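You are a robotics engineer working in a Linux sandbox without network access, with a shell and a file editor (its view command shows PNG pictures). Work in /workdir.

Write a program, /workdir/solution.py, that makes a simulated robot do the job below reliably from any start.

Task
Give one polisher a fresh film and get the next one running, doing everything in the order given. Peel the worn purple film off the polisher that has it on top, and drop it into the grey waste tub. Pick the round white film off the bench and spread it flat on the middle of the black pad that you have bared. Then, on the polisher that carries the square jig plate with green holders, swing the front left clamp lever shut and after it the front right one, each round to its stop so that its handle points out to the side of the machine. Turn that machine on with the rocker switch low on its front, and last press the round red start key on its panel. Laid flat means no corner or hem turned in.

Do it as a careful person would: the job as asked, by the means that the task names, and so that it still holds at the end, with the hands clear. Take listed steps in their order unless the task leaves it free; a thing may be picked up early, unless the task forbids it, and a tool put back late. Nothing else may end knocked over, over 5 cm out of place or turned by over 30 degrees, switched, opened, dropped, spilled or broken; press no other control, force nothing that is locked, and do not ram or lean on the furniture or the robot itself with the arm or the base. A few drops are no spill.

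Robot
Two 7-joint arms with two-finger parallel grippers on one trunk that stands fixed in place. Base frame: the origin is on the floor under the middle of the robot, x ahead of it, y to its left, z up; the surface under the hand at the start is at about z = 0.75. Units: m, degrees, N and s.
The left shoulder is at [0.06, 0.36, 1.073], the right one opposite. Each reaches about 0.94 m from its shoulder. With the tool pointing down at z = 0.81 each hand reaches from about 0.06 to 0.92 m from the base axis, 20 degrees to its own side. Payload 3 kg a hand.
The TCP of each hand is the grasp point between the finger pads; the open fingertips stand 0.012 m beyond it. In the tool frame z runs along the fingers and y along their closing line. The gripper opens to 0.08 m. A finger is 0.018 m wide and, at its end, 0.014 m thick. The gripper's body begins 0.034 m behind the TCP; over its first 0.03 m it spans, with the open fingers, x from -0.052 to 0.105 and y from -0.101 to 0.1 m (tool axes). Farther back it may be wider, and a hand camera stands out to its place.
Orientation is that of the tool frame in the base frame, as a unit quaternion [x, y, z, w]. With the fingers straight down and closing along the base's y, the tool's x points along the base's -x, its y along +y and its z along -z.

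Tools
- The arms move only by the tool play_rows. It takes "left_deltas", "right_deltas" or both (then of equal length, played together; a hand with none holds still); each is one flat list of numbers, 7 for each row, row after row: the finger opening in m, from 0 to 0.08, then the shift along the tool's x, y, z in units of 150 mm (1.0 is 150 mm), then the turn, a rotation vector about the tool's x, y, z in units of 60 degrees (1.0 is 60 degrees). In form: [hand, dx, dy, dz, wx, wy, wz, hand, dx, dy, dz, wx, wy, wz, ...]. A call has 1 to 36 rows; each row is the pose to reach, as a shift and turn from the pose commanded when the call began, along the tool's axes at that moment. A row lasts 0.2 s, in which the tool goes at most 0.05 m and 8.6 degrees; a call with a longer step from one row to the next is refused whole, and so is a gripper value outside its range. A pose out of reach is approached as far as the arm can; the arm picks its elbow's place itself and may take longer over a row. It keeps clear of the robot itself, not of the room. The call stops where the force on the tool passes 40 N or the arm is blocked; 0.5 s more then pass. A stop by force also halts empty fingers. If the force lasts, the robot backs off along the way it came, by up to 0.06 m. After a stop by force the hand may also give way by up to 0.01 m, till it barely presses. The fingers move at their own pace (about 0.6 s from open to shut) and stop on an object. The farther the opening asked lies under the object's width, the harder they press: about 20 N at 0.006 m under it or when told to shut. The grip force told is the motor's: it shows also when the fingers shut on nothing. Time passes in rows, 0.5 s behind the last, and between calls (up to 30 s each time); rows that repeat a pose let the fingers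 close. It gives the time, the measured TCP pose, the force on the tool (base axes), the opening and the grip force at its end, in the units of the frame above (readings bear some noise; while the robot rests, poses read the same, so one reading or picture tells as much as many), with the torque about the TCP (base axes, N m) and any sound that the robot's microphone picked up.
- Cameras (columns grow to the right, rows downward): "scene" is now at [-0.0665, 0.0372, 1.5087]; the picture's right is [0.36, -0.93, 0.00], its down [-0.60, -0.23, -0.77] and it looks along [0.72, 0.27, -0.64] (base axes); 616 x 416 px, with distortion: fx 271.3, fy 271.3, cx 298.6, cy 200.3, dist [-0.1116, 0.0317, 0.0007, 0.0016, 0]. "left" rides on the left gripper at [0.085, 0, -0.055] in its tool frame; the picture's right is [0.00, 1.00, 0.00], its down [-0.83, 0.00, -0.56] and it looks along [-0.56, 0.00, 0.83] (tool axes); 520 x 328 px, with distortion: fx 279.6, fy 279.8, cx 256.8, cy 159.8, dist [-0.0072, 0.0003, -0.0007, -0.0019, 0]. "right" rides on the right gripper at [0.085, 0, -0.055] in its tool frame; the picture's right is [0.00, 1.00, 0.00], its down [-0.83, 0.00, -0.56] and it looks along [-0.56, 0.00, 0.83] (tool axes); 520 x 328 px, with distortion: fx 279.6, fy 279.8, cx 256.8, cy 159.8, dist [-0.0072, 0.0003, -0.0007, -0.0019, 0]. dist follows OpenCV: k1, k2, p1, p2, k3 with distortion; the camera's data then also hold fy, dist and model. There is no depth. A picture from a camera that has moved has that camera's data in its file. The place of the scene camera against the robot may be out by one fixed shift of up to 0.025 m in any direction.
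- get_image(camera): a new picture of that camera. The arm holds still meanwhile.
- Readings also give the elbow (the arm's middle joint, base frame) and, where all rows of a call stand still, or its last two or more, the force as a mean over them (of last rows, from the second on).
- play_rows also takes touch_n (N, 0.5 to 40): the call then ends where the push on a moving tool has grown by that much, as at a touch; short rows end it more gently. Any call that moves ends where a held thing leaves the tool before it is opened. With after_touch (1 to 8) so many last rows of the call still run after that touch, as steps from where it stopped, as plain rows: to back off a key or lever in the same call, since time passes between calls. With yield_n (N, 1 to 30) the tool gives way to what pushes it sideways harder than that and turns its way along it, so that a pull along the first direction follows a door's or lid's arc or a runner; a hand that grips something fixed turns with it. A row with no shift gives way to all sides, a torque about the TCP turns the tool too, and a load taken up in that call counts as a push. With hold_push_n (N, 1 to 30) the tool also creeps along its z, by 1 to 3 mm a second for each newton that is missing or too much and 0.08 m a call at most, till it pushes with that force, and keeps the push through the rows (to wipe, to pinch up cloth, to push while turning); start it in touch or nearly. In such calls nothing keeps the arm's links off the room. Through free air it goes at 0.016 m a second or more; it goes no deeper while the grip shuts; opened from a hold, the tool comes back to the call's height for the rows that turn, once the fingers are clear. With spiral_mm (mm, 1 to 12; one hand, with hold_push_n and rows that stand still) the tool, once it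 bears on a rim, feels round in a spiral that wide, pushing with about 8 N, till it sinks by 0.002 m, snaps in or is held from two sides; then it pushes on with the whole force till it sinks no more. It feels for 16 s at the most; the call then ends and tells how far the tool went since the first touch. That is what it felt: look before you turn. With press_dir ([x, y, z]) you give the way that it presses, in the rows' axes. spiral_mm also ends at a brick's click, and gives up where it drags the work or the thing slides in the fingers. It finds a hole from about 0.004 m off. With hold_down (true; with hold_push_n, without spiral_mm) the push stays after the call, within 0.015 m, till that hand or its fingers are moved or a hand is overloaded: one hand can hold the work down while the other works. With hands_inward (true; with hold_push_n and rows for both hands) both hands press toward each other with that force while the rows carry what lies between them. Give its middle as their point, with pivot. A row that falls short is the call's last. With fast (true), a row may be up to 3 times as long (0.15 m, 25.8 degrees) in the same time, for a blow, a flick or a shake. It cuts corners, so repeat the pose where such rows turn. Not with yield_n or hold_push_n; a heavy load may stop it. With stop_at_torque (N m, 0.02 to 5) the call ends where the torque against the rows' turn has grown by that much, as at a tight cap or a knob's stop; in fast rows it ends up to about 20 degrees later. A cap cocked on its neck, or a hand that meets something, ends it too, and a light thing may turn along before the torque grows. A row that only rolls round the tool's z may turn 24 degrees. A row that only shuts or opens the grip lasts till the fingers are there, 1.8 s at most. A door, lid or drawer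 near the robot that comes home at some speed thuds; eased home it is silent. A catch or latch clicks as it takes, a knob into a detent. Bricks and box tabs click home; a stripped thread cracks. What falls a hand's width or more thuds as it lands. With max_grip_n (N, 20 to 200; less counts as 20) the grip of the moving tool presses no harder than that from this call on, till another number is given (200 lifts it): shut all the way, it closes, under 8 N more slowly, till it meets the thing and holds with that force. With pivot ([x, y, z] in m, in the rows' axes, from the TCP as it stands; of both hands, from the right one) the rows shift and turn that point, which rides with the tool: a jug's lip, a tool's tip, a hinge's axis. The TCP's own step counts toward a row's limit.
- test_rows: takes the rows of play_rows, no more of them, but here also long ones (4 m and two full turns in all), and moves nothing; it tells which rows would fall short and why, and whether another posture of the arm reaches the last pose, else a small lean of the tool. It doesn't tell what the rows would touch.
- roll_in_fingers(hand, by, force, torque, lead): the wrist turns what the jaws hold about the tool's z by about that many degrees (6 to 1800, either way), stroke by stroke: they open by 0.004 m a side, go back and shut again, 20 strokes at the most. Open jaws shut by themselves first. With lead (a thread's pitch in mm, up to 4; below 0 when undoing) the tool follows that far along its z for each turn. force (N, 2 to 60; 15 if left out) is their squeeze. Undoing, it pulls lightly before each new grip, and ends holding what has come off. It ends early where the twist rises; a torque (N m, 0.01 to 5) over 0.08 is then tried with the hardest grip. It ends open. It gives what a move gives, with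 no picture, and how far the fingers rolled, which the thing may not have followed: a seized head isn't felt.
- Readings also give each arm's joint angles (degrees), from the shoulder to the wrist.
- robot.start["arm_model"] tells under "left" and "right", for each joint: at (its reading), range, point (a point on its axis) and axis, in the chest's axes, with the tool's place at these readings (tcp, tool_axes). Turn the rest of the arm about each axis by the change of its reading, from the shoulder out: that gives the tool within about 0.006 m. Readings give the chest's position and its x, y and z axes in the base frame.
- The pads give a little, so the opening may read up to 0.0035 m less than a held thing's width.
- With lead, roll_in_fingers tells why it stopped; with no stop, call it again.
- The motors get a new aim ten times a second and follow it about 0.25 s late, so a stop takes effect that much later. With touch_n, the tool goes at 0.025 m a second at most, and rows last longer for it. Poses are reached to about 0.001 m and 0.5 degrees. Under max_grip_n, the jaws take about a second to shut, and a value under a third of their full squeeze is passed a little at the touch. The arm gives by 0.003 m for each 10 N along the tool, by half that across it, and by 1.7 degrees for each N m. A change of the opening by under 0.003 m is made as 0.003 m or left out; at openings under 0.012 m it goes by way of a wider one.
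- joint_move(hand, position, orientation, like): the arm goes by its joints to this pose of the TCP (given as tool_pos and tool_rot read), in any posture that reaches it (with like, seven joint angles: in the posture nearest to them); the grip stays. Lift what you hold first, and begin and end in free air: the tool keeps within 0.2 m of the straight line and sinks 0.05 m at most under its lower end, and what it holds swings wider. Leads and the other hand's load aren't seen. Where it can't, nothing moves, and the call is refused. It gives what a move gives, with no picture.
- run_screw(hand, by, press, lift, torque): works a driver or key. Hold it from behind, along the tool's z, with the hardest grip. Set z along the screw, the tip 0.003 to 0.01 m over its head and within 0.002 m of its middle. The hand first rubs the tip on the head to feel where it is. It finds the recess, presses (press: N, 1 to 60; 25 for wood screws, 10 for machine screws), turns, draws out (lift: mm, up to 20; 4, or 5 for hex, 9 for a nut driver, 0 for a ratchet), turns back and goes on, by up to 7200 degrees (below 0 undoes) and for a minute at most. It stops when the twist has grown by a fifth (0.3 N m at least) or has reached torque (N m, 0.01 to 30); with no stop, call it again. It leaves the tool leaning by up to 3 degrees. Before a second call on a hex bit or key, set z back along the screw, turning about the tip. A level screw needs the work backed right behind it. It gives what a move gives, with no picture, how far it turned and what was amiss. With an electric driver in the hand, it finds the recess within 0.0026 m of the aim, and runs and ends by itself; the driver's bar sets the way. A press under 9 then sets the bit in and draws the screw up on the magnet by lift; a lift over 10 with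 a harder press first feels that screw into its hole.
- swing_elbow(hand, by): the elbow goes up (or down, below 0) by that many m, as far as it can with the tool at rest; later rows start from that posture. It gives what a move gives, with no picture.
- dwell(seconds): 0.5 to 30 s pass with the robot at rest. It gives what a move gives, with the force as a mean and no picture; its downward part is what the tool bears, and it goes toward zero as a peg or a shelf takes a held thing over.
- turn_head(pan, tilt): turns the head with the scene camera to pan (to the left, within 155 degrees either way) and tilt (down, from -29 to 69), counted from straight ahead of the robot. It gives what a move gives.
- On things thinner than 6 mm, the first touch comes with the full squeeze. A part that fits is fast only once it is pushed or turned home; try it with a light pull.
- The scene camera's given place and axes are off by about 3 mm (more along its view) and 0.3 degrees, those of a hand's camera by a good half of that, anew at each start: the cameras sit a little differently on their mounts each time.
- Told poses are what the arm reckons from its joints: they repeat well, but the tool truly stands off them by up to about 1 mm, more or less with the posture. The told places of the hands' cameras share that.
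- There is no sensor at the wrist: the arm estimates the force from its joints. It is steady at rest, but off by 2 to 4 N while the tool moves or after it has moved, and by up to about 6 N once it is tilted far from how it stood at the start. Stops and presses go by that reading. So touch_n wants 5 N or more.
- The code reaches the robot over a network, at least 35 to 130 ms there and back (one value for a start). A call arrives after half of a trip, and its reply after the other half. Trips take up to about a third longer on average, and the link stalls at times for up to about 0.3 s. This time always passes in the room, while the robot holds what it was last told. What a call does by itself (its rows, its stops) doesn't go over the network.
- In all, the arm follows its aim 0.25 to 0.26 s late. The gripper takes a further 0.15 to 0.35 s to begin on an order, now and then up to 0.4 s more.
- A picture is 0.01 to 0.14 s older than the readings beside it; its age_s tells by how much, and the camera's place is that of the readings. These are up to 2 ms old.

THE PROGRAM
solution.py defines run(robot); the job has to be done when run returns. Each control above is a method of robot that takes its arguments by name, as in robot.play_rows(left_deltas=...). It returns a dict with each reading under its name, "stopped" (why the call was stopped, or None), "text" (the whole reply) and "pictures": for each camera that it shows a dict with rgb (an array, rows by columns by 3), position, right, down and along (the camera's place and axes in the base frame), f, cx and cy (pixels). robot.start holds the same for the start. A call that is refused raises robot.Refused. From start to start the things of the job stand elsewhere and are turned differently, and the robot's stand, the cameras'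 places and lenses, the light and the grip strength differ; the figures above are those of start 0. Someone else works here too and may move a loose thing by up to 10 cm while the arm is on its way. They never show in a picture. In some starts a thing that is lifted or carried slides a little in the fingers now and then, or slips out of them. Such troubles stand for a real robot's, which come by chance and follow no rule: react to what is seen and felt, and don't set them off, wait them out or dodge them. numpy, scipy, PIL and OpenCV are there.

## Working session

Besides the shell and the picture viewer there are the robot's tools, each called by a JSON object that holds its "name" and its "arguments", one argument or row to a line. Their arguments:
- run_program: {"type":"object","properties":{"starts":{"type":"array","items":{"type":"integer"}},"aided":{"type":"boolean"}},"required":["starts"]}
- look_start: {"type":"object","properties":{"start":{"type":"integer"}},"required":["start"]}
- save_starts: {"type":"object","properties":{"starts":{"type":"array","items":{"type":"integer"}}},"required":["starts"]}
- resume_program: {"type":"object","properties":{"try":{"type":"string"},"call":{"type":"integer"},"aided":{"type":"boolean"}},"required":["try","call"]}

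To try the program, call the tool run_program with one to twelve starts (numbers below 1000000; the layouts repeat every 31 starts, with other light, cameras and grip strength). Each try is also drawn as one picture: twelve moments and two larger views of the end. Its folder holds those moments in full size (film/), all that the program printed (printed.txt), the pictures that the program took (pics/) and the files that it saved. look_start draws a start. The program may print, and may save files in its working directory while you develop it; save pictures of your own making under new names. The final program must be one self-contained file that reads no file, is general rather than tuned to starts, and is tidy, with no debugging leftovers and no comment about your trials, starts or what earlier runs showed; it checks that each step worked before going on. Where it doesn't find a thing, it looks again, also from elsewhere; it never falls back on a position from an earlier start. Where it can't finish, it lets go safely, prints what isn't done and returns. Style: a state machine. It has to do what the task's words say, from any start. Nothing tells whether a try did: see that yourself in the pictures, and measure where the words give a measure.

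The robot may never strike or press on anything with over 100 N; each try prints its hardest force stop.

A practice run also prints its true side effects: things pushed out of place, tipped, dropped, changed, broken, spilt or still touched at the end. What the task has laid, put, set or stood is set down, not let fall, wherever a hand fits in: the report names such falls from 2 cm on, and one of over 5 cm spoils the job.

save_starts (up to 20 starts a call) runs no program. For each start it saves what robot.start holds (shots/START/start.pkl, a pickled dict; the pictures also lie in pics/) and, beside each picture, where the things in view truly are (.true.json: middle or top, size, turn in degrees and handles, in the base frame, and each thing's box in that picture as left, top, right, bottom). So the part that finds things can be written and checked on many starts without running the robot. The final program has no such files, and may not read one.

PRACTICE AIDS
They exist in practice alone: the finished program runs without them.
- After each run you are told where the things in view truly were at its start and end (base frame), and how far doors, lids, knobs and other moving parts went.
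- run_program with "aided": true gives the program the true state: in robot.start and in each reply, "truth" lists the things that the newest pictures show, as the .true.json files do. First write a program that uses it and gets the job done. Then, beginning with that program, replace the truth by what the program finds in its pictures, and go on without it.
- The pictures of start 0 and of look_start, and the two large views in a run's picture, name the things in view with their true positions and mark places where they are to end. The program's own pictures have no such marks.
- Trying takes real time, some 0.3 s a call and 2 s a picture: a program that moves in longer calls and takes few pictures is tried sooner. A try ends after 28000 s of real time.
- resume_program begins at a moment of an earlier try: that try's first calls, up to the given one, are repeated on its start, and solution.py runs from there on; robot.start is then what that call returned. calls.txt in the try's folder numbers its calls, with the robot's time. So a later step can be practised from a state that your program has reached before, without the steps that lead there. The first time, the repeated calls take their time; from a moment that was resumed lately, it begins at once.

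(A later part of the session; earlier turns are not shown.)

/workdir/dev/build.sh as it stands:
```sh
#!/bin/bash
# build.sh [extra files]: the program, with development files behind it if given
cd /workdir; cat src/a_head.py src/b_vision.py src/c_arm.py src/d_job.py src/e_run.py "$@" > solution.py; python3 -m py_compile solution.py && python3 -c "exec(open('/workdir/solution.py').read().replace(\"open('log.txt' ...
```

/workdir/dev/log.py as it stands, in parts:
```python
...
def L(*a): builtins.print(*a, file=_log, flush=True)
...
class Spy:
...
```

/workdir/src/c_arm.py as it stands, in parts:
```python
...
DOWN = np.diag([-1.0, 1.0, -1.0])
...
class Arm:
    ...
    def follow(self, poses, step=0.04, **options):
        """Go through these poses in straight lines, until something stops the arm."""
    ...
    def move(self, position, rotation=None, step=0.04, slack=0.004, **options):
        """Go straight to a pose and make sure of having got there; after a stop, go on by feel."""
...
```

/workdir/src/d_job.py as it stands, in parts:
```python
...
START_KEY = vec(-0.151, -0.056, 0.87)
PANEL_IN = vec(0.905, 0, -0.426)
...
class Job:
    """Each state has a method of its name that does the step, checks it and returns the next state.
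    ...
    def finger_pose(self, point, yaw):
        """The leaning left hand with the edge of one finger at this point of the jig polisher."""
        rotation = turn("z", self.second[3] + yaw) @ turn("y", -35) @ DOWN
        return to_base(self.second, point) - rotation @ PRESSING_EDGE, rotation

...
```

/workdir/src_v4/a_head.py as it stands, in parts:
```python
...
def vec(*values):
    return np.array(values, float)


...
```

```bash
cd /workdir && cat src/b_vision.py; cat dev/brief.sh; ls runs | tail -30; tail -22 runs/043_start250/log.txt; tail -12 runs/043_start250/calls.txt
```

```text
# ---------------------------------------------------------------- seeing

Outline = collections.namedtuple("Outline", "points normals tangents polarity contrast turns")


def disc_outline(radius, polarity, contrast):
    angles = np.linspace(0, 2 * np.pi, 48, endpoint=False)
    normals = np.stack([np.cos(angles), np.sin(angles), 0 * angles], axis=1)
    return Outline(radius * normals, normals, np.cross(UP, normals), polarity, contrast, False)


def rectangle_outline(middle, axes, half, polarity, contrast):
    points, normals, tangents = [], [], []
    for (across, along), side, share in itertools.product([(0, 1), (1, 0)], (-1, 1), np.linspace(-0.8, 0.8, 10)):
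        points.append(middle + side * half[across] * axes[across] + share * half[along] * axes[along])
        normals.append(side * axes[across])
        tangents.append(axes[along])
    return Outline(np.array(points), np.array(normals), np.array(tangents), polarity, contrast, True)


FILM = disc_outline(FILM_RADIUS, 1, 0.15)
TUB = rectangle_outline(np.zeros(3), np.eye(3), TUB_HALF - 0.006, -1, 0.15)
PANEL = rectangle_outline(PANEL_MIDDLE, [vec(0, 1, 0), PANEL_UP], PANEL_HALF, 1, 0.4)


class View:
    """One picture with its camera."""

    def __init__(self, picture):
        self.eye = np.array(picture["position"], float)
        self.axes = np.array([picture["right"], picture["down"], picture["along"]], float)
        self.focal = vec(picture["f"], picture.get("fy", picture["f"]))
        self.centre = vec(picture["cx"], picture["cy"])
        self.distortion = np.array(picture.get("dist", np.zeros(5)), float)
        rgb = cv2.GaussianBlur(np.asarray(picture["rgb"], np.float32), (0, 0), 0.8)
        red, green, blue = np.moveaxis(np.log(rgb + 15), 2, 0)
        self.brightness = green
        # Cameras tint their pictures between blue and orange, which leaves this measure as it is.
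        magenta = red + blue - 2 * green
        self.purple = np.float32((magenta > 0.17) & (red > green - 0.09) & (blue > red + 0.08) & (rgb[..., 2] > 55))
        self.green = np.float32((magenta < -0.5) & (green > red + 0.3) & (green > blue))
        self.red = np.float32((red > green + 0.5) & (red > blue + 0.5))
        self.paleness = np.where(self.purple, np.nan, 2 * blue - red)
        # The tub's thin light rim, widened so that a coarse search cannot step over it.
        self.rims = cv2.dilate(green, np.ones((5, 5), np.uint8))

    def pixels(self, points):
        local = (np.asarray(points, float) - self.eye) @ self.axes.T
        depth = np.where(local[..., 2] > 0.01, local[..., 2], np.nan)
        x, y = local[..., 0] / depth, local[..., 1] / depth
        k1, k2, p1, p2, k3 = self.distortion
        r2 = x * x + y * y
        radial = 1 + r2 * (k1 + r2 * (k2 + r2 * k3))
        u = x * radial + 2 * p1 * x * y + p2 * (r2 + 2 * x * x)
        v = y * radial + p1 * (r2 + 2 * y * y) + 2 * p2 * x * y
        return np.stack([u, v], axis=-1) * self.focal + self.centre

    def on_level(self, pixels, z):
        """Where the rays through these pixels meet the level z."""
        matrix = np.array([[self.focal[0], 0, self.centre[0]], [0, self.focal[1], self.centre[1]], [0, 0, 1]])
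        flat = cv2.undistortPoints(np.asarray(pixels, float).reshape(-1, 1, 2), matrix, self.distortion)
        rays = np.insert(flat.reshape(-1, 2), 2, 1, axis=1) @ self.axes
        return self.eye + rays * (z - self.eye[2]) / np.minimum(rays[:, 2:], -1e-3)

    def sample(self, layer, points):
        """The values of a layer where these points show; NaN outside the picture."""
        pixels = np.nan_to_num(self.pixels(points), nan=-9.0)
        return ndimage.map_coordinates(layer, [pixels[..., 1], pixels[..., 0]], order=1, cval=np.nan)

    def patches(self, mask, z, join=1):
        """(middle, area, width) of each patch of a mask, taken to lie at the level z."""
        count, labels = cv2.connectedComponents(cv2.dilate(mask.astype(np.uint8), np.ones((join, join), np.uint8)))
        found = []
        for label in np.flatnonzero(np.bincount(labels[mask > 0], minlength=count) >= 25):
            rows, columns = np.nonzero((labels == label) & (mask > 0))
            points = self.on_level(np.stack([columns, rows], axis=1), z)
            depth = (points - self.eye) @ self.axes[2]
            areas = depth ** 3 / (self.focal.prod() * (self.eye[2] - z))
            found.append((areas @ points / areas.sum(), areas.sum(), np.ptp(points[:, :2], axis=0).max()))
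        return sorted(found, key=lambda patch: -patch[1])

    def match(self, layer, outline, places, reach):
        """For each place, the share of an outline along which the layer steps the right way."""
        cos, sin = np.cos(np.radians(places[:, 3:])), np.sin(np.radians(places[:, 3:]))
        sides = []
        for side in (-reach, reach):
            x, y, z = (outline.points + side * outline.normals).T
            points = np.stack([cos * x - sin * y, sin * x + cos * y, 0 * cos + z], axis=-1) + places[:, None, :3]
            sides.append(self.sample(layer, points))
        steps = np.nan_to_num(outline.polarity * (sides[0] - sides[1]))
        return np.tanh(steps / outline.contrast).mean(axis=1)

    def refine(self, layer, outline, place, reach):
        """One least-squares step that moves an outline onto the edges found within reach of it."""
        offsets = span(reach + 0.001, 0.0005)
        across = outline.points[:, None] + offsets[:, None] * outline.normals[:, None]
        profiles = self.sample(layer, to_base(place, across))
        slopes = np.nan_to_num(outline.polarity * (profiles[:, :-4] - profiles[:, 4:]))
        gaps = offsets[2:-2][np.argmax(slopes, axis=1)]
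        trust = np.clip(slopes.max(axis=1) / outline.contrast, 0, 1)
        rotation = turn("z", place[3])
        points, normals = outline.points @ rotation.T, outline.normals @ rotation.T
        sideways = np.cross(outline.tangents @ rotation.T, place[:3] + points - self.eye)
        sideways /= (sideways * normals).sum(axis=1, keepdims=True)
        turning = (sideways * np.cross(UP, points)).sum(axis=1) * outline.turns
        design = np.column_stack([sideways[:, :2], turning * 10, np.ones(len(gaps))])
        change, damping = np.zeros(4), np.diag([0.05, 0.05, 0.05, 1.0])
        for _ in range(6):
            weights = trust / (1 + ((gaps - design @ change) / (reach / 3)) ** 2)
            change = np.linalg.solve(design.T * weights @ design + damping, design.T * weights @ gaps)
        return place + vec(change[0], change[1], 0, np.degrees(change[2] * 10))

    def fit(self, layer, outline, places, spacing):
        """The place, near one of those given, where an outline fits best, and how well it does."""
        coarse = self.match(layer, outline, places, spacing)
        results = []
        for _ in range(4):
            place = places[np.argmax(coarse)]
            coarse[np.linalg.norm(places[:, :2] - place[:2], axis=1) < 1.5 * spacing] = -1
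            for reach in (1.5 * spacing, spacing, 0.004, 0.003):
                place = self.refine(layer, outline, place, reach)
            results.append((place, self.match(layer, outline, place[None], 0.004)[0]))
        return max(results, key=lambda result: result[1])


#!/bin/bash
# brief.sh RUN: states, troubles and the last film readings of each try of a run
for d in $(ls -d /workdir/runs/$1_start* | sort -V); do
  echo "== $(basename $d): $(grep '^STATE' $d/log.txt | awk '{printf "%s ", $2}' | sed 's/survey find_worn /s /; s/left_lever right_lever switch_on start/LRSK/') $(grep '^STATE' $d/log.txt | tail -1 | awk '{print $3}')"
  grep '^PRINT\|passed its\|blocked' $d/log.txt | grep -v 'The job is done' | cut -c1-170
  sed -n '/STATE centre/,/STATE left_lever/p' $d/log.txt | grep -o 'film \[.*' | sed -n '1p;$p' | tr '\n' ' '; echo
done
035_start97
039_start107
039_start108
039_start219
039_start221
039_start95
040_start102
040_start115
040_start219
040_start221
040_start228
040_start237
040_start250
040_start95
041_start250
042_start108
042_start219
042_start221
042_start233
042_start250
042_start95
043_start101
043_start221
043_start223
043_start233
043_start237
043_start250
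043_start251
043_start86
044_start250
   80 r n11 [0.4199, -0.5504, 1.2491] F [0.3, 1.9, -3.4] g 0.0 q [-4, -28, -17, 119, -8, 87, -20]    
   81 l n13 [0.3893, -0.0884, 1.1351] F [0.0, -0.4, -2.4] g 0.0598 q [4, -6, 49, 115, -3, 62, 55]    film [0.308, 0.078, 0.775] top 0.807 c [-21, -20, 11, 18] o 0.94
   82 l n5  [0.3952, -0.0888, 0.9804] F [1.6, 0.0, -1.3] g 0.0798 q [5, 8, 54, 130, -60, 45, 107]    film [0.308, 0.078, 0.775] top 0.807 c [-21, -20, 11, 18] o 0.94
   83 image left
  FIT PANEL [ 0.6112 -0.0706  0.      0.0516] match 0.99 err [ 1.3 -0.2]
   84 l n5  [0.3952, -0.1878, 0.8946] F [0.0, 0.7, -2.1] g 0.0798 q [42, 30, 24, 109, -64, 52, 118]    film [0.308, 0.078, 0.775] top 0.807 c [-21, -20, 11, 18] o 0.94
   85 l n7  [0.4098, -0.2038, 0.7907] F [-0.2, 0.1, -0.8] g 0.0798 q [67, 42, -4, 102, -53, 38, 118]    film [0.308, 0.078, 0.775] top 0.807 c [-21, -20, 11, 18] o 0.94
   86 l n12 [0.4296, -0.204, 0.7905] F [-0.2, -0.8, -2.5] g 0.08 q [65, 43, -5, 100, -53, 37, 116]  STOP stopped in row 8 (left hand): the force on the tool changed by as much heard: click film [0.308, 0.078, 0.775] top 0.807 c [-21, -20, 11, 18] o 0.94
   87 l n2  [0.4102, -0.2028, 0.7914] F [-0.4, -1.9, -0.8] g 0.0798 q [67, 42, -5, 102, -54, 37, 118]    film [0.308, 0.078, 0.775] top 0.807 c [-21, -20, 11, 18] o 0.94
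   88 l n5  [0.3946, -0.1873, 0.9237] F [0.9, 0.3, -2.4] g 0.0798 q [66, 24, -2, 111, -49, 45, 110]    film [0.308, 0.078, 0.775] top 0.807 c [-21, -20, 11, 18] o 0.94
   89 l n4  [0.396, -0.091, 0.9799] F [-1.1, -1.9, -1.8] g 0.0798 q [62, 5, -4, 130, -52, 40, 104]    film [0.308, 0.078, 0.775] top 0.807 c [-21, -20, 11, 18] o 0.94
   90 image left
  FIT PANEL [ 0.6108 -0.071   0.     -0.1823] match 0.99 err [0.6 0. ]
STATE start t=146
   91 l n5  [0.3939, -0.1873, 0.8945] F [0.2, -0.3, -0.2] g 0.0798 q [68, 27, -4, 111, -50, 43, 112]    film [0.308, 0.078, 0.775] top 0.807 c [-21, -20, 11, 18] o 0.94
   92 l n4  [0.4358, -0.1731, 0.8832] F [-0.6, -2.0, -2.2] g 0.0798 q [65, 29, -5, 109, -51, 39, 110]    film [0.308, 0.078, 0.775] top 0.807 c [-21, -20, 11, 18] o 0.94
   93 l n12 [0.4522, -0.1737, 0.8756] F [-2.1, -1.1, -0.8] g 0.0798 q [64, 31, -6, 107, -51, 39, 109]  STOP stopped in row 7 (left hand): the force on the tool changed by as much heard: click film [0.308, 0.078, 0.775] top 0.807 c [-21, -20, 11, 18] o 0.94
   94 l n2  [0.4356, -0.1726, 0.8838] F [0.3, -1.2, -2.2] g 0.0798 q [64, 29, -5, 110, -51, 39, 109]    film [0.308, 0.078, 0.775] top 0.807 c [-21, -20, 11, 18] o 0.94
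   95 l n3  [0.3941, -0.1866, 0.9242] F [0.5, -0.9, -3.2] g 0.0798 q [67, 24, -3, 111, -48, 45, 110]    film [0.308, 0.078, 0.775] top 0.807 c [-21, -20, 11, 18] o 0.94
   96 r n2  [0.4199, -0.5502, 1.2502] F [-1.0, 1.5, 0.0] g 0.0 q [-4, -28, -17, 119, -8, 88, -20]    
   97 l n18 [0.3788, 0.3671, 1.2488] F [-0.6, 0.6, -2.5] g 0.0798 q [50, -52, -30, 128, -23, 99, 27]    film [0.611, 0.418, 1.019] top 1.020 c [0, 0, 0, 0] o 1.00
PRINT The job is done.
86 142.5 s play_rows
87 143.4 s play_rows
88 144.9 s play_rows
89 146.3 s play_rows
90 146.3 s get_image
91 147.9 s play_rows
92 149.2 s play_rows
93 151.3 s play_rows
94 152.2 s play_rows
95 153.3 s play_rows
96 154.3 s play_rows
97 158.4 s play_rows
```

```bash
cd /workdir && tail -16 runs/043_start101/log.txt; tail -12 runs/043_start101/calls.txt | cut -c1-300; ls runs/043_start101 runs/043_start101/film; cat runs/044*/log.txt
```

```text
   86 l n7  [0.4027, -0.2018, 0.7907] F [-0.1, 1.3, -0.2] g 0.0801 q [69, 41, -6, 104, -53, 36, 118]    film [0.292, 0.142, 0.803] top 0.854 c [51, -9, -48, 6] o 0.61
   87 l n12 [0.4283, -0.2024, 0.7907] F [-1.5, 1.1, 0.6] g 0.0801 q [67, 43, -7, 101, -53, 36, 116]  STOP stopped in row 9 (left hand): the force on the tool changed by as much heard: click film [0.292, 0.142, 0.803] top 0.854 c [51, -9, -48, 6] o 0.61
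   88 l n3  [0.4033, -0.2019, 0.7911] F [0.9, 2.5, 0.4] g 0.0801 q [69, 41, -7, 103, -54, 36, 118]    film [0.292, 0.142, 0.803] top 0.854 c [51, -9, -48, 6] o 0.61
   89 l n5  [0.3881, -0.185, 0.9242] F [-0.9, 2.0, -0.6] g 0.0801 q [68, 23, -4, 112, -48, 44, 109]    film [0.292, 0.142, 0.803] top 0.854 c [51, -9, -48, 6] o 0.61
   90 l n4  [0.3903, -0.0893, 0.9801] F [-1.2, 0.3, -0.1] g 0.0801 q [64, 4, -5, 131, -52, 39, 104]    film [0.292, 0.142, 0.803] top 0.854 c [51, -9, -48, 6] o 0.61
   91 image left
  FIT PANEL [ 0.6056 -0.073   0.     -1.3567] match 0.98 err [-5.6  1.1]
STATE start t=151
   92 l n5  [0.3864, -0.184, 0.8943] F [-0.8, 1.1, -0.7] g 0.0801 q [67, 26, -3, 112, -51, 42, 112]    film [0.292, 0.142, 0.803] top 0.854 c [51, -9, -48, 6] o 0.61
   93 l n4  [0.4275, -0.1718, 0.8837] F [-1.7, 0.5, 0.7] g 0.0801 q [64, 28, -5, 111, -52, 39, 110]    film [0.292, 0.142, 0.803] top 0.854 c [51, -9, -48, 6] o 0.61
   94 l n12 [0.451, -0.1733, 0.8737] F [-1.9, 1.9, 1.3] g 0.0801 q [63, 31, -5, 108, -52, 38, 109]  STOP stopped in row 9 (left hand): the force on the tool changed by as much heard: click film [0.292, 0.142, 0.803] top 0.854 c [51, -9, -48, 6] o 0.61
   95 l n3  [0.4279, -0.1704, 0.8824] F [1.6, 1.4, -1.2] g 0.0801 q [64, 28, -5, 111, -52, 38, 111]    film [0.292, 0.142, 0.803] top 0.854 c [51, -9, -48, 6] o 0.61
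   96 l n3  [0.3868, -0.1851, 0.9247] F [-2.2, 2.2, -0.9] g 0.0801 q [67, 23, -2, 112, -49, 44, 110]    film [0.292, 0.142, 0.803] top 0.854 c [51, -9, -48, 6] o 0.61
   97 r n2  [0.4193, -0.5497, 1.2503] F [-1.6, 0.3, 0.1] g 0.0 q [2, -29, -22, 119, -10, 88, -17]    
   98 l n18 [0.3747, 0.3671, 1.2496] F [-1.6, -0.8, -2.2] g 0.0801 q [50, -53, -29, 129, -23, 99, 27]    film [0.611, 0.419, 1.019] top 1.020 c [1, 0, 0, 0] o 1.00
PRINT The job is done.
87 146.6 s play_rows
88 147.8 s play_rows
89 149.4 s play_rows
90 150.8 s play_rows
91 150.9 s get_image
92 152.5 s play_rows
93 154.0 s play_rows
94 156.5 s play_rows
95 157.7 s play_rows
96 158.9 s play_rows
97 159.9 s play_rows
98 164.1 s play_rows
runs/043_start101:
calls.txt
film
film.png
log.txt
pics
printed.txt
solution.py

runs/043_start101/film:
00_0s.png
01_10s.png
02_28s.png
03_40s.png
04_55s.png
05_68s.png
06_85s.png
07_97s.png
08_112s.png
09_128s.png
10_152s.png
11_164s.png
    1 r n14 [0.5014, -0.0707, 1.1969] F [0.1, 2.2, -1.4] g 0.0795 q [11, -6, 20, 107, 2, 79, 31]    
    2 image right
X None [('green-holder polishing jig', [0.611, -0.072, 1.029], {}), ('platen', [0.609, -0.065, 1.008], {'shut_open': [0.0, 360.0]})]
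.7, 20.8, 107.2, 2.3, 79.3, 31.5]
right_elbow: [0.0931, -0.324, 1.3961]
chest position: [0.0, 0.0001, 1.073]
chest axes: [[1.0, 0.0, 0.0], [0.0, 1.0, 0.0], [0.0, 0.0, 1.0]]
head pan, tilt: [5.2, 50.5]
    4 image right
X None [('green-holder polishing jig', [0.611, -0.072, 1.029], {}), ('platen', [0.609, -0.065, 1.008], {'shut_open': [0.0, 360.0]})]
.7, 20.8, 107.2, 2.3, 79.3, 31.5]
right_elbow: [0.0931, -0.324, 1.3961]
chest position: [0.0, 0.0001, 1.073]
chest axes: [[1.0, 0.0, 0.0], [0.0, 1.0, 0.0], [0.0, 0.0, 1.0]]
head pan, tilt: [5.2, 50.5]
    6 image right
X None [('green-holder polishing jig', [0.611, -0.072, 1.029], {}), ('platen', [0.609, -0.065, 1.008], {'shut_open': [0.0, 360.0]})]
.7, 20.8, 107.2, 2.3, 79.3, 31.5]
right_elbow: [0.0931, -0.324, 1.3961]
chest position: [0.0, 0.0001, 1.073]
chest axes: [[1.0, 0.0, 0.0], [0.0, 1.0, 0.0], [0.0, 0.0, 1.0]]
head pan, tilt: [5.2, 50.5]
```

```bash
cd /workdir && cat > dev/x18.py <<'EOF'

def run(robot):
    spy = Spy(robot); job = Job(spy); a = job.left
    job.second = vec(0.6108, -0.071, 0, -0.18)
    def watch(tag, n=2):
        for i in range(n):
            r = spy.get_image(camera='scene')
            L('X', tag, [(t['name'], t.get('centre'), t.get('yaw')) for t in r['truth'] if t['name'] in ('platen', 'start key') and -0.2 < t['centre'][1] < 0.1 or 'jig' in t['name']])
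            r = spy.dwell(seconds=0.5); L('   ', r['clock'], r['left_ft_force'], r['left_tool_pos'], [l for l in r['text'].split('\n') if 'heard' in l or 'sound' in l])
    spy.turn_head(pan=-8, tilt=40)
    watch('before', 1)
    yaw = 10
    r = a.follow([job.finger_pose(START_KEY + 0.022 * PANEL_IN, yaw)], 0.004, touch_n=8)
    L(r['text'])
    watch('pressed', 4)
    r = a.follow([job.finger_pose(START_KEY - 0.02 * PANEL_IN, yaw)], 0.02)
    L(r['text'])
    watch('back', 4)
EOF
dev/build.sh dev/log.py dev/x18.py
```

```text
built
```

{"name": "resume_program", "arguments": {
  "try": "043_start250",
  "call": 92,
  "aided": true
}}

```text
start 250: the program ran to its end; ended at 163 s after 21 calls; force stops 0; side effects: none; picture: runs/045_start250/film.png
truly, at the start (base frame, m): polishing film middle [0.612, 0.419, 1.019], its own corners [[0.567, 0.464, 1.019], [0.567, 0.374, 1.019], [0.657, 0.374, 1.019], [0.657, 0.464, 1.019]], 100% lying open; waste water tub middle [0.309, 0.083, 0.8], turned 88.0 degrees; polishing film middle [0.34, 0.4, 0.75], its own corners [[0.295, 0.445, 0.75], [0.295, 0.355, 0.75], [0.385, 0.355, 0.75], [0.385, 0.445, 0.75]], 100% lying open; first polisher pad seat top [0.612, 0.419, 1.019], turned -90.0 degrees; front left clamp lever middle [0.508, 0.014, 1.043], turned to 115.0 degrees (shut 0.0, open 115.0); front right clamp lever middle [0.502, -0.162, 1.043], turned to 115.0 degrees (shut 0.0, open 115.0); mains switch middle [0.439, -0.152, 0.785], turned to -12.0 degrees (shut -12.0, open 12.0); start key middle [0.459, -0.125, 0.87], slid to -0.0 (shut 0.0, open 0.001); green-holder polishing jig middle [0.611, -0.072, 1.029], turned -91.0 degrees; platen middle [0.618, -0.069, 1.008], turned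 to 0.0 degrees (shut 0.0, open 360.0); back right clamp lever middle [0.701, -0.181, 1.043], turned to 0.0 degrees (shut 0.0, open 115.0); back left clamp lever middle [0.708, 0.034, 1.043], turned to 0.0 degrees (shut 0.0, open 115.0); front right clamp lever middle [0.497, 0.324, 1.043], turned to 112.0 degrees (shut 0.0, open 115.0); front left clamp lever middle [0.501, 0.501, 1.043], turned to 115.0 degrees (shut 0.0, open 115.0); rubber polishing pad middle [0.612, 0.419, 1.016], turned -90.0 degrees; platen middle [0.612, 0.419, 1.008], turned to -0.0 degrees (shut 0.0, open 360.0)
truly, at the end (base frame, m): polishing film middle [0.308, 0.078, 0.775], its own corners [[0.251, 0.08, 0.754], [0.311, 0.021, 0.755], [0.368, 0.08, 0.786], [0.304, 0.136, 0.793]], 94% lying open; waste water tub middle [0.309, 0.083, 0.8], turned 88.0 degrees; first polisher pad seat top [0.612, 0.419, 1.019], turned -90.0 degrees; front left clamp lever middle [0.514, 0.036, 1.043], turned to 0.0 degrees (shut 0.0, open 115.0); front right clamp lever middle [0.519, -0.179, 1.043], turned to 0.0 degrees (shut 0.0, open 115.0); start key middle [0.459, -0.125, 0.87], slid to -0.0 (shut 0.0, open 0.001); second fibre polisher middle [0.586, -0.072, 0.912], turned -91.0 degrees; platen middle [0.608, -0.065, 1.008], turned to -441.7 degrees (shut 0.0, open 360.0); green-holder polishing jig middle [0.611, -0.072, 1.029], turned -91.0 degrees; lint-free wipe middle [0.614, -0.352, 0.751], its own corners [[0.538, -0.286, 0.751], [0.549, -0.423, 0.752], [0.686, -0.417, 0.752], [0.675, -0.28, 0.751]], 100% lying open; bottle cap middle [0.463, 0.117, 0.902], turned -70.0 degrees; water bottle middle [0.463, 0.117, 0.828], turned -70.0 degrees; back right clamp lever middle [0.701, -0.181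, 1.043], turned to 0.0 degrees (shut 0.0, open 115.0); clear plastic bag middle [0.643, 0.089, 0.824]; bottle cap middle [0.56, -0.505, 0.902], turned -70.0 degrees; masking tape roll middle [0.75, -0.29, 0.76], turned -60.0 degrees
truly, parts that move: front left clamp lever turns from 0 (shut) to 115 (open) degrees: 115 at the start, -0 to 115 on the way, 0 at the end; front right clamp lever turns from 0 (shut) to 115 (open) degrees: 115 at the start, -0 to 115 on the way, -0 at the end; mains switch turns from -12 (shut) to 12 (open) degrees: -12 at the start, -12 to 12 on the way, 12 at the end; start key slides from 0 (shut) to 1 (open) mm: -0 at the start, -0 to -0 on the way, -0 at the end; platen turns from 0 (shut) to 360 (open) degrees: 0 at the start, 0 to 0 on the way, 0 at the end; back right clamp lever turns from 0 (shut) to 115 (open) degrees: 0 at the start, 0 to 115 on the way, 0 at the end; back left clamp lever turns from 0 (shut) to 115 (open) degrees: 0 at the start, 0 to 115 on the way, 0 at the end; front right clamp lever turns from 0 (shut) to 115 (open) degrees: 112 at the start, 112 to 112 on the way, 112 at the end
```

```bash
cd /workdir && cat runs/045_start250/log.txt | cut -c1-330; ls runs/045_start250/pics | tail -12
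```

```text
    2 image scene
X before [('platen', [0.618, -0.069, 1.008], None), ('green-holder polishing jig', [0.611, -0.072, 1.029], -91.0)]
    151.5 [-0.6, -1.9, -2.2] [0.4357, -0.173, 0.8833] []
    4 l n12 [0.4522, -0.1731, 0.8755] F [-0.5, -1.0, -2.9] g 0.08 q [63, 31, -5, 108, -50, 38, 108]  STOP stopped in row 7 (left hand): the force on the tool changed by as much heard: click film [0.308, 0.078, 0.775] top 0.807 c [-21, -20, 11, 18] o 0.94
clock: 153.5
left_tool_pos: [0.4522, -0.1731, 0.8755]
left_tool_rot: [-0.081, 0.951, 0.027, 0.297]
left_ft_force: [-0.5, -1.0, -2.9]
left_ft_torque: [-0.02, -0.06, -0.01]
left_finger_gap: 0.08
left_gripper_force: 0.5
left_joint angles: [63.7, 31.5, -5.9, 108.0, -50.8, 38.8, 108.8]
left_elbow: [0.172, 0.1531, 1.2989]
right_tool_pos: [0.4199, -0.55, 1.2494]
right_tool_rot: [-0.002, 1.0, 0.001, 0.0]
right_ft_force: [-0.8, 1.0, -1.5]
right_ft_torque: [0.09, -0.1, -0.17]
right_finger_gap: 0.0
right_gripper_force: 31.9
right_joint angles: [-4.8, -28.3, -17.4, 119.3, -8.1, 87.9, -20.1]
right_elbow: [-0.023, -0.3779, 1.388]
left joints allow a turn about the tool's z of: [320.0, -10.0]
chest position: [-0.0001, 0.0001, 1.073]
chest axes: [[1.0, 0.0, 0.0001], [0.0, 1.0, 0.0], [-0.0001, 0.0, 1.0]]
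head pan, tilt: [-7.9, 40.0]
heard: click
stopped in row 7 (left hand): the force on the tool changed by as much as was asked; the commanded pose now lies on the row's line, as far along as the tool got
    5 image scene
X pressed [('platen', [0.608, -0.065, 1.008], None), ('green-holder polishing jig', [0.611, -0.072, 1.029], -91.0)]
    154.6 [-1.6, -1.7, -1.9] [0.4521, -0.1733, 0.8757] []
    7 image scene
X pressed [('platen', [0.608, -0.065, 1.008], None), ('green-holder polishing jig', [0.611, -0.072, 1.029], -91.0)]
    155.7 [-1.5, -1.6, -1.8] [0.4521, -0.1733, 0.8757] []
    9 image scene
X pressed [('platen', [0.608, -0.065, 1.008], None), ('green-holder polishing jig', [0.611, -0.072, 1.029], -91.0)]
    156.8 [-1.6, -1.6, -1.7] [0.4521, -0.1733, 0.8757] []
   11 image scene
X pressed [('platen', [0.608, -0.065, 1.008], None), ('green-holder polishing jig', [0.611, -0.072, 1.029], -91.0)]
    157.9 [-1.6, -1.6, -1.8] [0.4521, -0.1733, 0.8757] []
   13 l n2  [0.4355, -0.1728, 0.8833] F [1.4, 0.0, -0.9] g 0.0798 q [65, 29, -5, 110, -51, 39, 110]    film [0.308, 0.078, 0.775] top 0.807 c [-21, -20, 11, 18] o 0.94
clock: 158.9
left_tool_pos: [0.4355, -0.1728, 0.8833]
left_tool_rot: [-0.081, 0.949, 0.024, 0.302]
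left_ft_force: [1.4, 0.0, -0.9]
left_ft_torque: [-0.08, -0.03, -0.02]
left_finger_gap: 0.0798
left_gripper_force: 0.1
left_joint angles: [65.2, 29.5, -5.9, 110.1, -51.7, 39.6, 110.9]
left_elbow: [0.1631, 0.1569, 1.308]
right_tool_pos: [0.4199, -0.55, 1.2494]
right_tool_rot: [-0.002, 1.0, 0.001, 0.0]
right_ft_force: [-1.4, 1.4, -0.6]
right_ft_torque: [0.02, -0.13, -0.2]
right_finger_gap: 0.0
right_gripper_force: 31.4
right_joint angles: [-4.8, -28.4, -17.4, 119.3, -8.1, 87.9, -20.1]
right_elbow: [-0.023, -0.3779, 1.388]
left joints allow a turn about the tool's z of: [320.0, -10.0]
chest position: [0.0, 0.0001, 1.073]
chest axes: [[1.0, 0.0, 0.0], [0.0, 1.0, 0.0], [0.0, 0.0, 1.0]]
head pan, tilt: [-7.9, 40.0]
   14 image scene
X back [('platen', [0.608, -0.065, 1.008], None), ('green-holder polishing jig', [0.611, -0.072, 1.029], -91.0)]
    160.0 [1.5, 0.0, -1.0] [0.4355, -0.1728, 0.8832] []
   16 image scene
X back [('platen', [0.608, -0.065, 1.008], None), ('green-holder polishing jig', [0.611, -0.072, 1.029], -91.0)]
    161.1 [1.5, 0.0, -0.9] [0.4355, -0.1728, 0.8832] []
   18 image scene
X back [('platen', [0.608, -0.065, 1.008], None), ('green-holder polishing jig', [0.611, -0.072, 1.029], -91.0)]
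    162.2 [1.5, 0.0, -1.0] [0.4355, -0.1728, 0.8832] []
   20 image scene
X back [('platen', [0.608, -0.065, 1.008], None), ('green-holder polishing jig', [0.611, -0.072, 1.029], -91.0)]
    163.2 [1.5, 0.0, -0.9] [0.4355, -0.1728, 0.8832] []
125_scene.json
125_scene.png
127_scene.json
127_scene.png
130_scene.json
130_scene.png
132_scene.json
132_scene.png
134_scene.json
134_scene.png
136_scene.json
136_scene.png
```

```bash
cd /workdir && cat > dev/x18.py <<'EOF'

def run(robot):
    spy = Spy(robot); job = Job(spy); a = job.left
    job.second = vec(0.6108, -0.071, 0, -0.18)
    def watch(tag, n=2):
        for i in range(n):
            r = spy.get_image(camera='scene')
            L('X', tag, [t for t in r['truth'] if t['name'] in ('platen', 'start key') and -0.2 < t['centre'][1] < 0.1])
            r = spy.dwell(seconds=0.5); L('   ', r['clock'], r['left_ft_force'], r['left_tool_pos'], [l for l in r['text'].split('\n') if 'heard' in l or 'sound' in l])
    spy.turn_head(pan=-8, tilt=40)
    watch('before', 1)
    yaw = 10
    for k in range(2):
        a.follow([job.finger_pose(START_KEY - 0.004 * PANEL_IN, yaw)], 0.004)
        for d in (-0.002, -0.001, 0, 0.001, 0.002, 0.003):
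            r = a.follow([job.finger_pose(START_KEY + d * PANEL_IN, yaw)], 0.004)
            L('d', d, r['clock'])
            watch('at', 1)
        watch('held', 2)
        r = a.follow([job.finger_pose(START_KEY - 0.02 * PANEL_IN, yaw)], 0.02)
        watch('back', 3)
EOF
dev/build.sh dev/log.py dev/x18.py
```

```text
built
```

{"name": "resume_program", "arguments": {
  "try": "043_start250",
  "call": 92,
  "aided": true
}}

```text
start 250: the program ran to its end; ended at 192 s after 63 calls; force stops 0; side effects: none; picture: runs/046_start250/film.png
truly, at the start (base frame, m): polishing film middle [0.612, 0.419, 1.019], its own corners [[0.567, 0.464, 1.019], [0.567, 0.374, 1.019], [0.657, 0.374, 1.019], [0.657, 0.464, 1.019]], 100% lying open; waste water tub middle [0.309, 0.083, 0.8], turned 88.0 degrees; polishing film middle [0.34, 0.4, 0.75], its own corners [[0.295, 0.445, 0.75], [0.295, 0.355, 0.75], [0.385, 0.355, 0.75], [0.385, 0.445, 0.75]], 100% lying open; first polisher pad seat top [0.612, 0.419, 1.019], turned -90.0 degrees; front left clamp lever middle [0.508, 0.014, 1.043], turned to 115.0 degrees (shut 0.0, open 115.0); front right clamp lever middle [0.502, -0.162, 1.043], turned to 115.0 degrees (shut 0.0, open 115.0); mains switch middle [0.439, -0.152, 0.785], turned to -12.0 degrees (shut -12.0, open 12.0); start key middle [0.459, -0.125, 0.87], slid to -0.0 (shut 0.0, open 0.001); green-holder polishing jig middle [0.611, -0.072, 1.029], turned -91.0 degrees; platen middle [0.618, -0.069, 1.008], turned to 0.0 degrees (shut 0.0, open 360.0); back right clamp lever middle [0.701, -0.181, 1.043], turned to 0.0 degrees (shut 0.0, open 115.0); back left clamp lever middle [0.708, 0.034, 1.043], turned to 0.0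 degrees (shut 0.0, open 115.0); front right clamp lever middle [0.497, 0.324, 1.043], turned to 112.0 degrees (shut 0.0, open 115.0); front left clamp lever middle [0.501, 0.501, 1.043], turned to 115.0 degrees (shut 0.0, open 115.0); rubber polishing pad middle [0.612, 0.419, 1.016], turned -90.0 degrees; platen middle [0.612, 0.419, 1.008], turned to -0.0 degrees (shut 0.0, open 360.0)
truly, at the end (base frame, m): polishing film middle [0.308, 0.078, 0.775], its own corners [[0.251, 0.08, 0.754], [0.311, 0.021, 0.755], [0.368, 0.08, 0.786], [0.304, 0.136, 0.793]], 94% lying open; waste water tub middle [0.309, 0.083, 0.8], turned 88.0 degrees; front right clamp lever middle [0.519, -0.179, 1.043], turned to 0.0 degrees (shut 0.0, open 115.0); mains switch middle [0.439, -0.152, 0.785], turned to 12.0 degrees (shut -12.0, open 12.0); start key middle [0.459, -0.125, 0.87], slid to -0.0 (shut 0.0, open 0.001); clear key middle [0.459, -0.103, 0.87], slid to -0.0 (shut 0.0, open 0.001); jog key middle [0.46, -0.08, 0.87], slid to -0.0 (shut 0.0, open 0.001); down key middle [0.46, -0.058, 0.87], slid to -0.0 (shut 0.0, open 0.001); up key middle [0.46, -0.035, 0.87], slid to -0.0 (shut 0.0, open 0.001); mode key middle [0.461, -0.013, 0.87], slid to -0.0 (shut 0.0, open 0.001); second fibre polisher middle [0.586, -0.072, 0.912], turned -91.0 degrees; platen middle [0.61, -0.08, 1.008], turned to -15403.3 degrees (shut 0.0, open 360.0); green-holder polishing jig middle [0.611, -0.072, 1.029], turned -91.0 degrees; lint-free wipe middle [0.614, -0.352, 0.751], its own corners [[0.538, -0.286, 0.751], [0.549, -0.423, 0.752], [0.686, -0.417, 0.752], [0.675, -0.28, 0.751]], 100% lying open; bottle cap middle [0.463, 0.117, 0.902], turned -70.0 degrees; water bottle middle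 [0.463, 0.117, 0.828], turned -70.0 degrees
truly, parts that move: front left clamp lever turns from 0 (shut) to 115 (open) degrees: 115 at the start, 115 to 115 on the way, 115 at the end; front right clamp lever turns from 0 (shut) to 115 (open) degrees: 115 at the start, 115 to 115 on the way, 115 at the end; mains switch turns from -12 (shut) to 12 (open) degrees: -12 at the start, -12 to 12 on the way, 12 at the end; start key slides from 0 (shut) to 1 (open) mm: -0 at the start, -0 to 1.2 on the way, -0 at the end; platen turns from 0 (shut) to 360 (open) degrees: 0 at the start, 0 to 0 on the way, 0 at the end; back right clamp lever turns from 0 (shut) to 115 (open) degrees: 0 at the start, 0 to 0 on the way, 0 at the end; back left clamp lever turns from 0 (shut) to 115 (open) degrees: 0 at the start, 0 to 0 on the way, 0 at the end; front right clamp lever turns from 0 (shut) to 115 (open) degrees: 112 at the start, 112 to 112 on the way, 112 at the end
```

```bash
cd /workdir && cat runs/046_start250/log.txt | sed 's/film \[.*//; s/q \[.*\]  //' | cut -c1-260
```

```text
    2 image scene
X before [{'name': 'start key', 'centre': [0.459, -0.125, 0.87], 'handles': [[0.458, -0.125, 0.87]], 'moves': 'slides', 'axis': [0.91, -0.01, -0.43], 'now': -0.0, 'shut_open': [0.0, 0.001]}]
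    151.6 [-0.6, -1.9, -2.2] [0.4357, -0.173, 0.8833] []
    4 l n5  [0.45, -0.1735, 0.877] F [0.8, -0.9, -1.8] g 0.0798   
    5 l n2  [0.451, -0.1728, 0.8754] F [-1.3, -2.1, -0.3] g 0.0798  heard: click 
d -0.002 154.0
    6 image scene
X at [{'name': 'start key', 'centre': [0.459, -0.125, 0.87], 'handles': [[0.458, -0.125, 0.87]], 'moves': 'slides', 'axis': [0.91, -0.01, -0.43], 'now': -0.0, 'shut_open': [0.0, 0.001]}]
    155.1 [-1.0, -1.9, -0.5] [0.4509, -0.1728, 0.8753] []
    8 l n2  [0.4516, -0.1735, 0.8754] F [-2.8, -1.2, -1.4] g 0.08  heard: click 
d -0.001 156.1
    9 image scene
X at [{'name': 'start key', 'centre': [0.46, -0.125, 0.869], 'handles': [[0.459, -0.125, 0.87]], 'moves': 'slides', 'axis': [0.91, -0.01, -0.43], 'now': 0.0008, 'shut_open': [0.0, 0.001]}]
    157.2 [-2.9, -1.4, -1.3] [0.4518, -0.1735, 0.8755] []
   11 l n2  [0.4526, -0.1739, 0.8753] F [-4.1, 1.2, 1.1] g 0.08   
d 0 158.1
   12 image scene
X at [{'name': 'start key', 'centre': [0.46, -0.125, 0.869], 'handles': [[0.459, -0.125, 0.87]], 'moves': 'slides', 'axis': [0.91, -0.01, -0.43], 'now': 0.0012, 'shut_open': [0.0, 0.001]}]
    159.2 [-4.1, 1.3, 1.2] [0.4526, -0.1739, 0.8753] []
   14 l n2  [0.4527, -0.1738, 0.8755] F [-7.5, 0.3, 2.9] g 0.08   
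d 0.001 160.1
   15 image scene
X at [{'name': 'start key', 'centre': [0.46, -0.125, 0.869], 'handles': [[0.459, -0.125, 0.87]], 'moves': 'slides', 'axis': [0.91, -0.01, -0.43], 'now': 0.0012, 'shut_open': [0.0, 0.001]}]
    161.2 [-7.7, 0.4, 3.1] [0.4527, -0.1738, 0.8754] []
   17 l n2  [0.4529, -0.1739, 0.8751] F [-10.0, 1.0, 7.0] g 0.08   
d 0.002 162.2
   18 image scene
X at [{'name': 'start key', 'centre': [0.46, -0.125, 0.869], 'handles': [[0.459, -0.125, 0.87]], 'moves': 'slides', 'axis': [0.91, -0.01, -0.43], 'now': 0.0012, 'shut_open': [0.0, 0.001]}]
    163.3 [-10.0, 0.9, 7.0] [0.4529, -0.1739, 0.8751] []
   20 l n2  [0.4529, -0.1739, 0.8751] F [-16.6, 2.2, 8.9] g 0.08   
d 0.003 164.2
   21 image scene
X at [{'name': 'start key', 'centre': [0.46, -0.125, 0.869], 'handles': [[0.459, -0.125, 0.87]], 'moves': 'slides', 'axis': [0.91, -0.01, -0.43], 'now': 0.0012, 'shut_open': [0.0, 0.001]}]
    165.3 [-16.8, 2.3, 9.0] [0.4529, -0.1739, 0.8751] []
   23 image scene
X held [{'name': 'start key', 'centre': [0.46, -0.125, 0.869], 'handles': [[0.459, -0.125, 0.87]], 'moves': 'slides', 'axis': [0.91, -0.01, -0.43], 'now': 0.0012, 'shut_open': [0.0, 0.001]}]
    166.4 [-16.7, 2.2, 8.9] [0.4529, -0.1739, 0.8751] []
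   25 image scene
X held [{'name': 'start key', 'centre': [0.46, -0.125, 0.869], 'handles': [[0.459, -0.125, 0.87]], 'moves': 'slides', 'axis': [0.91, -0.01, -0.43], 'now': 0.0012, 'shut_open': [0.0, 0.001]}, {'name': 'platen', 'centre': [0.604, -0.075, 1.008], 'moves': 'turns'
    167.5 [-16.6, 2.2, 9.0] [0.4529, -0.1739, 0.8751] []
   27 l n2  [0.4432, -0.1703, 0.8777] F [1.9, -0.7, -2.1] g 0.0798   
   28 image scene
X back [{'name': 'start key', 'centre': [0.459, -0.125, 0.87], 'handles': [[0.458, -0.125, 0.87]], 'moves': 'slides', 'axis': [0.91, -0.01, -0.43], 'now': -0.0, 'shut_open': [0.0, 0.001]}]
    169.7 [2.9, -0.3, -2.5] [0.4431, -0.1705, 0.8776] []
   30 image scene
X back [{'name': 'start key', 'centre': [0.459, -0.125, 0.87], 'handles': [[0.458, -0.125, 0.87]], 'moves': 'slides', 'axis': [0.91, -0.01, -0.43], 'now': -0.0, 'shut_open': [0.0, 0.001]}]
    170.8 [2.9, -0.4, -2.5] [0.4431, -0.1705, 0.8776] []
   32 image scene
X back [{'name': 'start key', 'centre': [0.459, -0.125, 0.87], 'handles': [[0.458, -0.125, 0.87]], 'moves': 'slides', 'axis': [0.91, -0.01, -0.43], 'now': -0.0, 'shut_open': [0.0, 0.001]}]
    171.9 [2.9, -0.3, -2.5] [0.4431, -0.1705, 0.8776] []
   34 l n3  [0.4498, -0.1738, 0.8766] F [0.3, -1.3, -2.2] g 0.0798   
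   35 l n2  [0.4511, -0.1732, 0.8757] F [-0.4, -1.0, -0.3] g 0.0798   
d -0.002 174.0
   36 image scene
X at [{'name': 'start key', 'centre': [0.459, -0.125, 0.87], 'handles': [[0.458, -0.125, 0.87]], 'moves': 'slides', 'axis': [0.91, -0.01, -0.43], 'now': -0.0, 'shut_open': [0.0, 0.001]}, {'name': 'platen', 'centre': [0.606, -0.078, 1.008], 'moves': 'turns', 'a
    175.1 [-0.4, -1.1, -0.3] [0.4511, -0.1732, 0.8757] []
   38 l n2  [0.4513, -0.1734, 0.875] F [-2.2, -2.0, -0.8] g 0.0798  heard: click 
d -0.001 176.0
   39 image scene
X at [{'name': 'start key', 'centre': [0.46, -0.125, 0.87], 'handles': [[0.459, -0.125, 0.87]], 'moves': 'slides', 'axis': [0.91, -0.01, -0.43], 'now': 0.0008, 'shut_open': [0.0, 0.001]}]
    177.1 [-2.8, -1.3, -1.0] [0.4517, -0.1734, 0.8749] []
   41 l n2  [0.4523, -0.1736, 0.8747] F [-4.7, -2.1, 1.3] g 0.08   
d 0 178.1
   42 image scene
X at [{'name': 'start key', 'centre': [0.46, -0.125, 0.869], 'handles': [[0.459, -0.125, 0.87]], 'moves': 'slides', 'axis': [0.91, -0.01, -0.43], 'now': 0.0012, 'shut_open': [0.0, 0.001]}]
    179.2 [-4.7, -2.0, 1.4] [0.4523, -0.1736, 0.8747] []
   44 l n2  [0.4525, -0.1736, 0.8746] F [-9.7, -0.2, 0.7] g 0.08   
d 0.001 180.1
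   45 image scene
X at [{'name': 'start key', 'centre': [0.46, -0.125, 0.869], 'handles': [[0.459, -0.125, 0.87]], 'moves': 'slides', 'axis': [0.91, -0.01, -0.43], 'now': 0.0012, 'shut_open': [0.0, 0.001]}]
    181.2 [-9.9, -0.2, 0.9] [0.4525, -0.1736, 0.8746] []
   47 l n2  [0.4525, -0.1736, 0.8748] F [-13.6, 0.1, 1.6] g 0.08   
d 0.002 182.1
   48 image scene
X at [{'name': 'start key', 'centre': [0.46, -0.125, 0.869], 'handles': [[0.459, -0.125, 0.87]], 'moves': 'slides', 'axis': [0.91, -0.01, -0.43], 'now': 0.0012, 'shut_open': [0.0, 0.001]}]
    183.2 [-13.4, 0.0, 1.5] [0.4525, -0.1736, 0.8748] []
   50 l n2  [0.4528, -0.1737, 0.8743] F [-21.5, 5.0, 5.0] g 0.08   
d 0.003 184.2
   51 image scene
X at [{'name': 'start key', 'centre': [0.46, -0.125, 0.869], 'handles': [[0.459, -0.125, 0.87]], 'moves': 'slides', 'axis': [0.91, -0.01, -0.43], 'now': 0.0012, 'shut_open': [0.0, 0.001]}]
    185.3 [-21.7, 5.1, 5.0] [0.4528, -0.1735, 0.8744] []
   53 image scene
X held [{'name': 'start key', 'centre': [0.46, -0.125, 0.869], 'handles': [[0.459, -0.125, 0.87]], 'moves': 'slides', 'axis': [0.91, -0.01, -0.43], 'now': 0.0012, 'shut_open': [0.0, 0.001]}]
    186.3 [-21.6, 5.1, 5.2] [0.4528, -0.1735, 0.8744] []
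   55 image scene
X held [{'name': 'start key', 'centre': [0.46, -0.125, 0.869], 'handles': [[0.459, -0.125, 0.87]], 'moves': 'slides', 'axis': [0.91, -0.01, -0.43], 'now': 0.0012, 'shut_open': [0.0, 0.001]}]
    187.4 [-21.6, 5.1, 5.2] [0.4528, -0.1735, 0.8744] []
   57 l n2  [0.4446, -0.1714, 0.8805] F [1.5, -0.9, -2.1] g 0.0798   
   58 image scene
X back [{'name': 'start key', 'centre': [0.459, -0.125, 0.87], 'handles': [[0.458, -0.125, 0.87]], 'moves': 'slides', 'axis': [0.91, -0.01, -0.43], 'now': -0.0, 'shut_open': [0.0, 0.001]}]
    189.5 [0.9, -0.2, -1.8] [0.4447, -0.1712, 0.8806] []
   60 image scene
X back [{'name': 'start key', 'centre': [0.459, -0.125, 0.87], 'handles': [[0.458, -0.125, 0.87]], 'moves': 'slides', 'axis': [0.91, -0.01, -0.43], 'now': -0.0, 'shut_open': [0.0, 0.001]}]
    190.6 [1.0, -0.2, -1.8] [0.4447, -0.1712, 0.8806] []
   62 image scene
X back [{'name': 'start key', 'centre': [0.459, -0.125, 0.87], 'handles': [[0.458, -0.125, 0.87]], 'moves': 'slides', 'axis': [0.91, -0.01, -0.43], 'now': -0.0, 'shut_open': [0.0, 0.001]}]
    191.7 [0.9, -0.1, -1.9] [0.4447, -0.1712, 0.8806] []
```

```bash
cd /workdir && grep -o "'platen'.*" runs/046_start250/log.txt | cut -c1-200; cat > dev/x18.py <<'EOF'

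def run(robot):
    spy = Spy(robot); job = Job(spy); a = job.left; spy.verbose = False
    job.second = vec(0.6108, -0.071, 0, -0.18)
    job.right.grip = 0.0
    job.right.move(vec(0.55, -0.12, 1.25), DOWN)
    def watch(tag, n=2):
        for i in range(n):
            c = spy.last['clock']
            r = spy.get_image(camera='right')
            L('X', tag, c, [(t['name'], t.get('now')) for t in r['truth'] if t['name'] in ('platen', 'start key') and -0.2 < t['centre'][1] < 0.1])
            r = spy.dwell(seconds=0.5); H(r)
    def H(r): L('      ', r['clock'], r['left_ft_force'], r['left_tool_pos'], [l for l in r['text'].split('\n') if 'heard' in l or 'sound' in l])
    watch('before', 1)
    yaw = 10
    for k in range(2):
        H(a.follow([job.finger_pose(START_KEY + 0.022 * PANEL_IN, yaw)], 0.004, touch_n=8))
        watch('touch', 3)
        H(a.follow([job.finger_pose(START_KEY - 0.02 * PANEL_IN, yaw)], 0.02))
        watch('back', 3)
    for k in range(3):
        H(a.follow([job.finger_pose(START_KEY + 0.001 * PANEL_IN, yaw)], 0.004))
        watch('held', 3)
        H(a.follow([job.finger_pose(START_KEY - 0.02 * PANEL_IN, yaw)], 0.02))
        watch('back', 3)
EOF
dev/build.sh dev/log.py dev/x18.py
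```

```text
'platen', 'centre': [0.604, -0.075, 1.008], 'moves': 'turns', 'axis': [0.0, 0.0, 1.0], 'pivot': [0.604, -0.075, 0.986], 'now': -8992.3, 'shut_open': [0.0, 360.0]}]
'platen', 'centre': [0.606, -0.078, 1.008], 'moves': 'turns', 'axis': [0.0, 0.0, 1.0], 'pivot': [0.606, -0.078, 0.986], 'now': -14318.0, 'shut_open': [0.0, 360.0]}]
built
```

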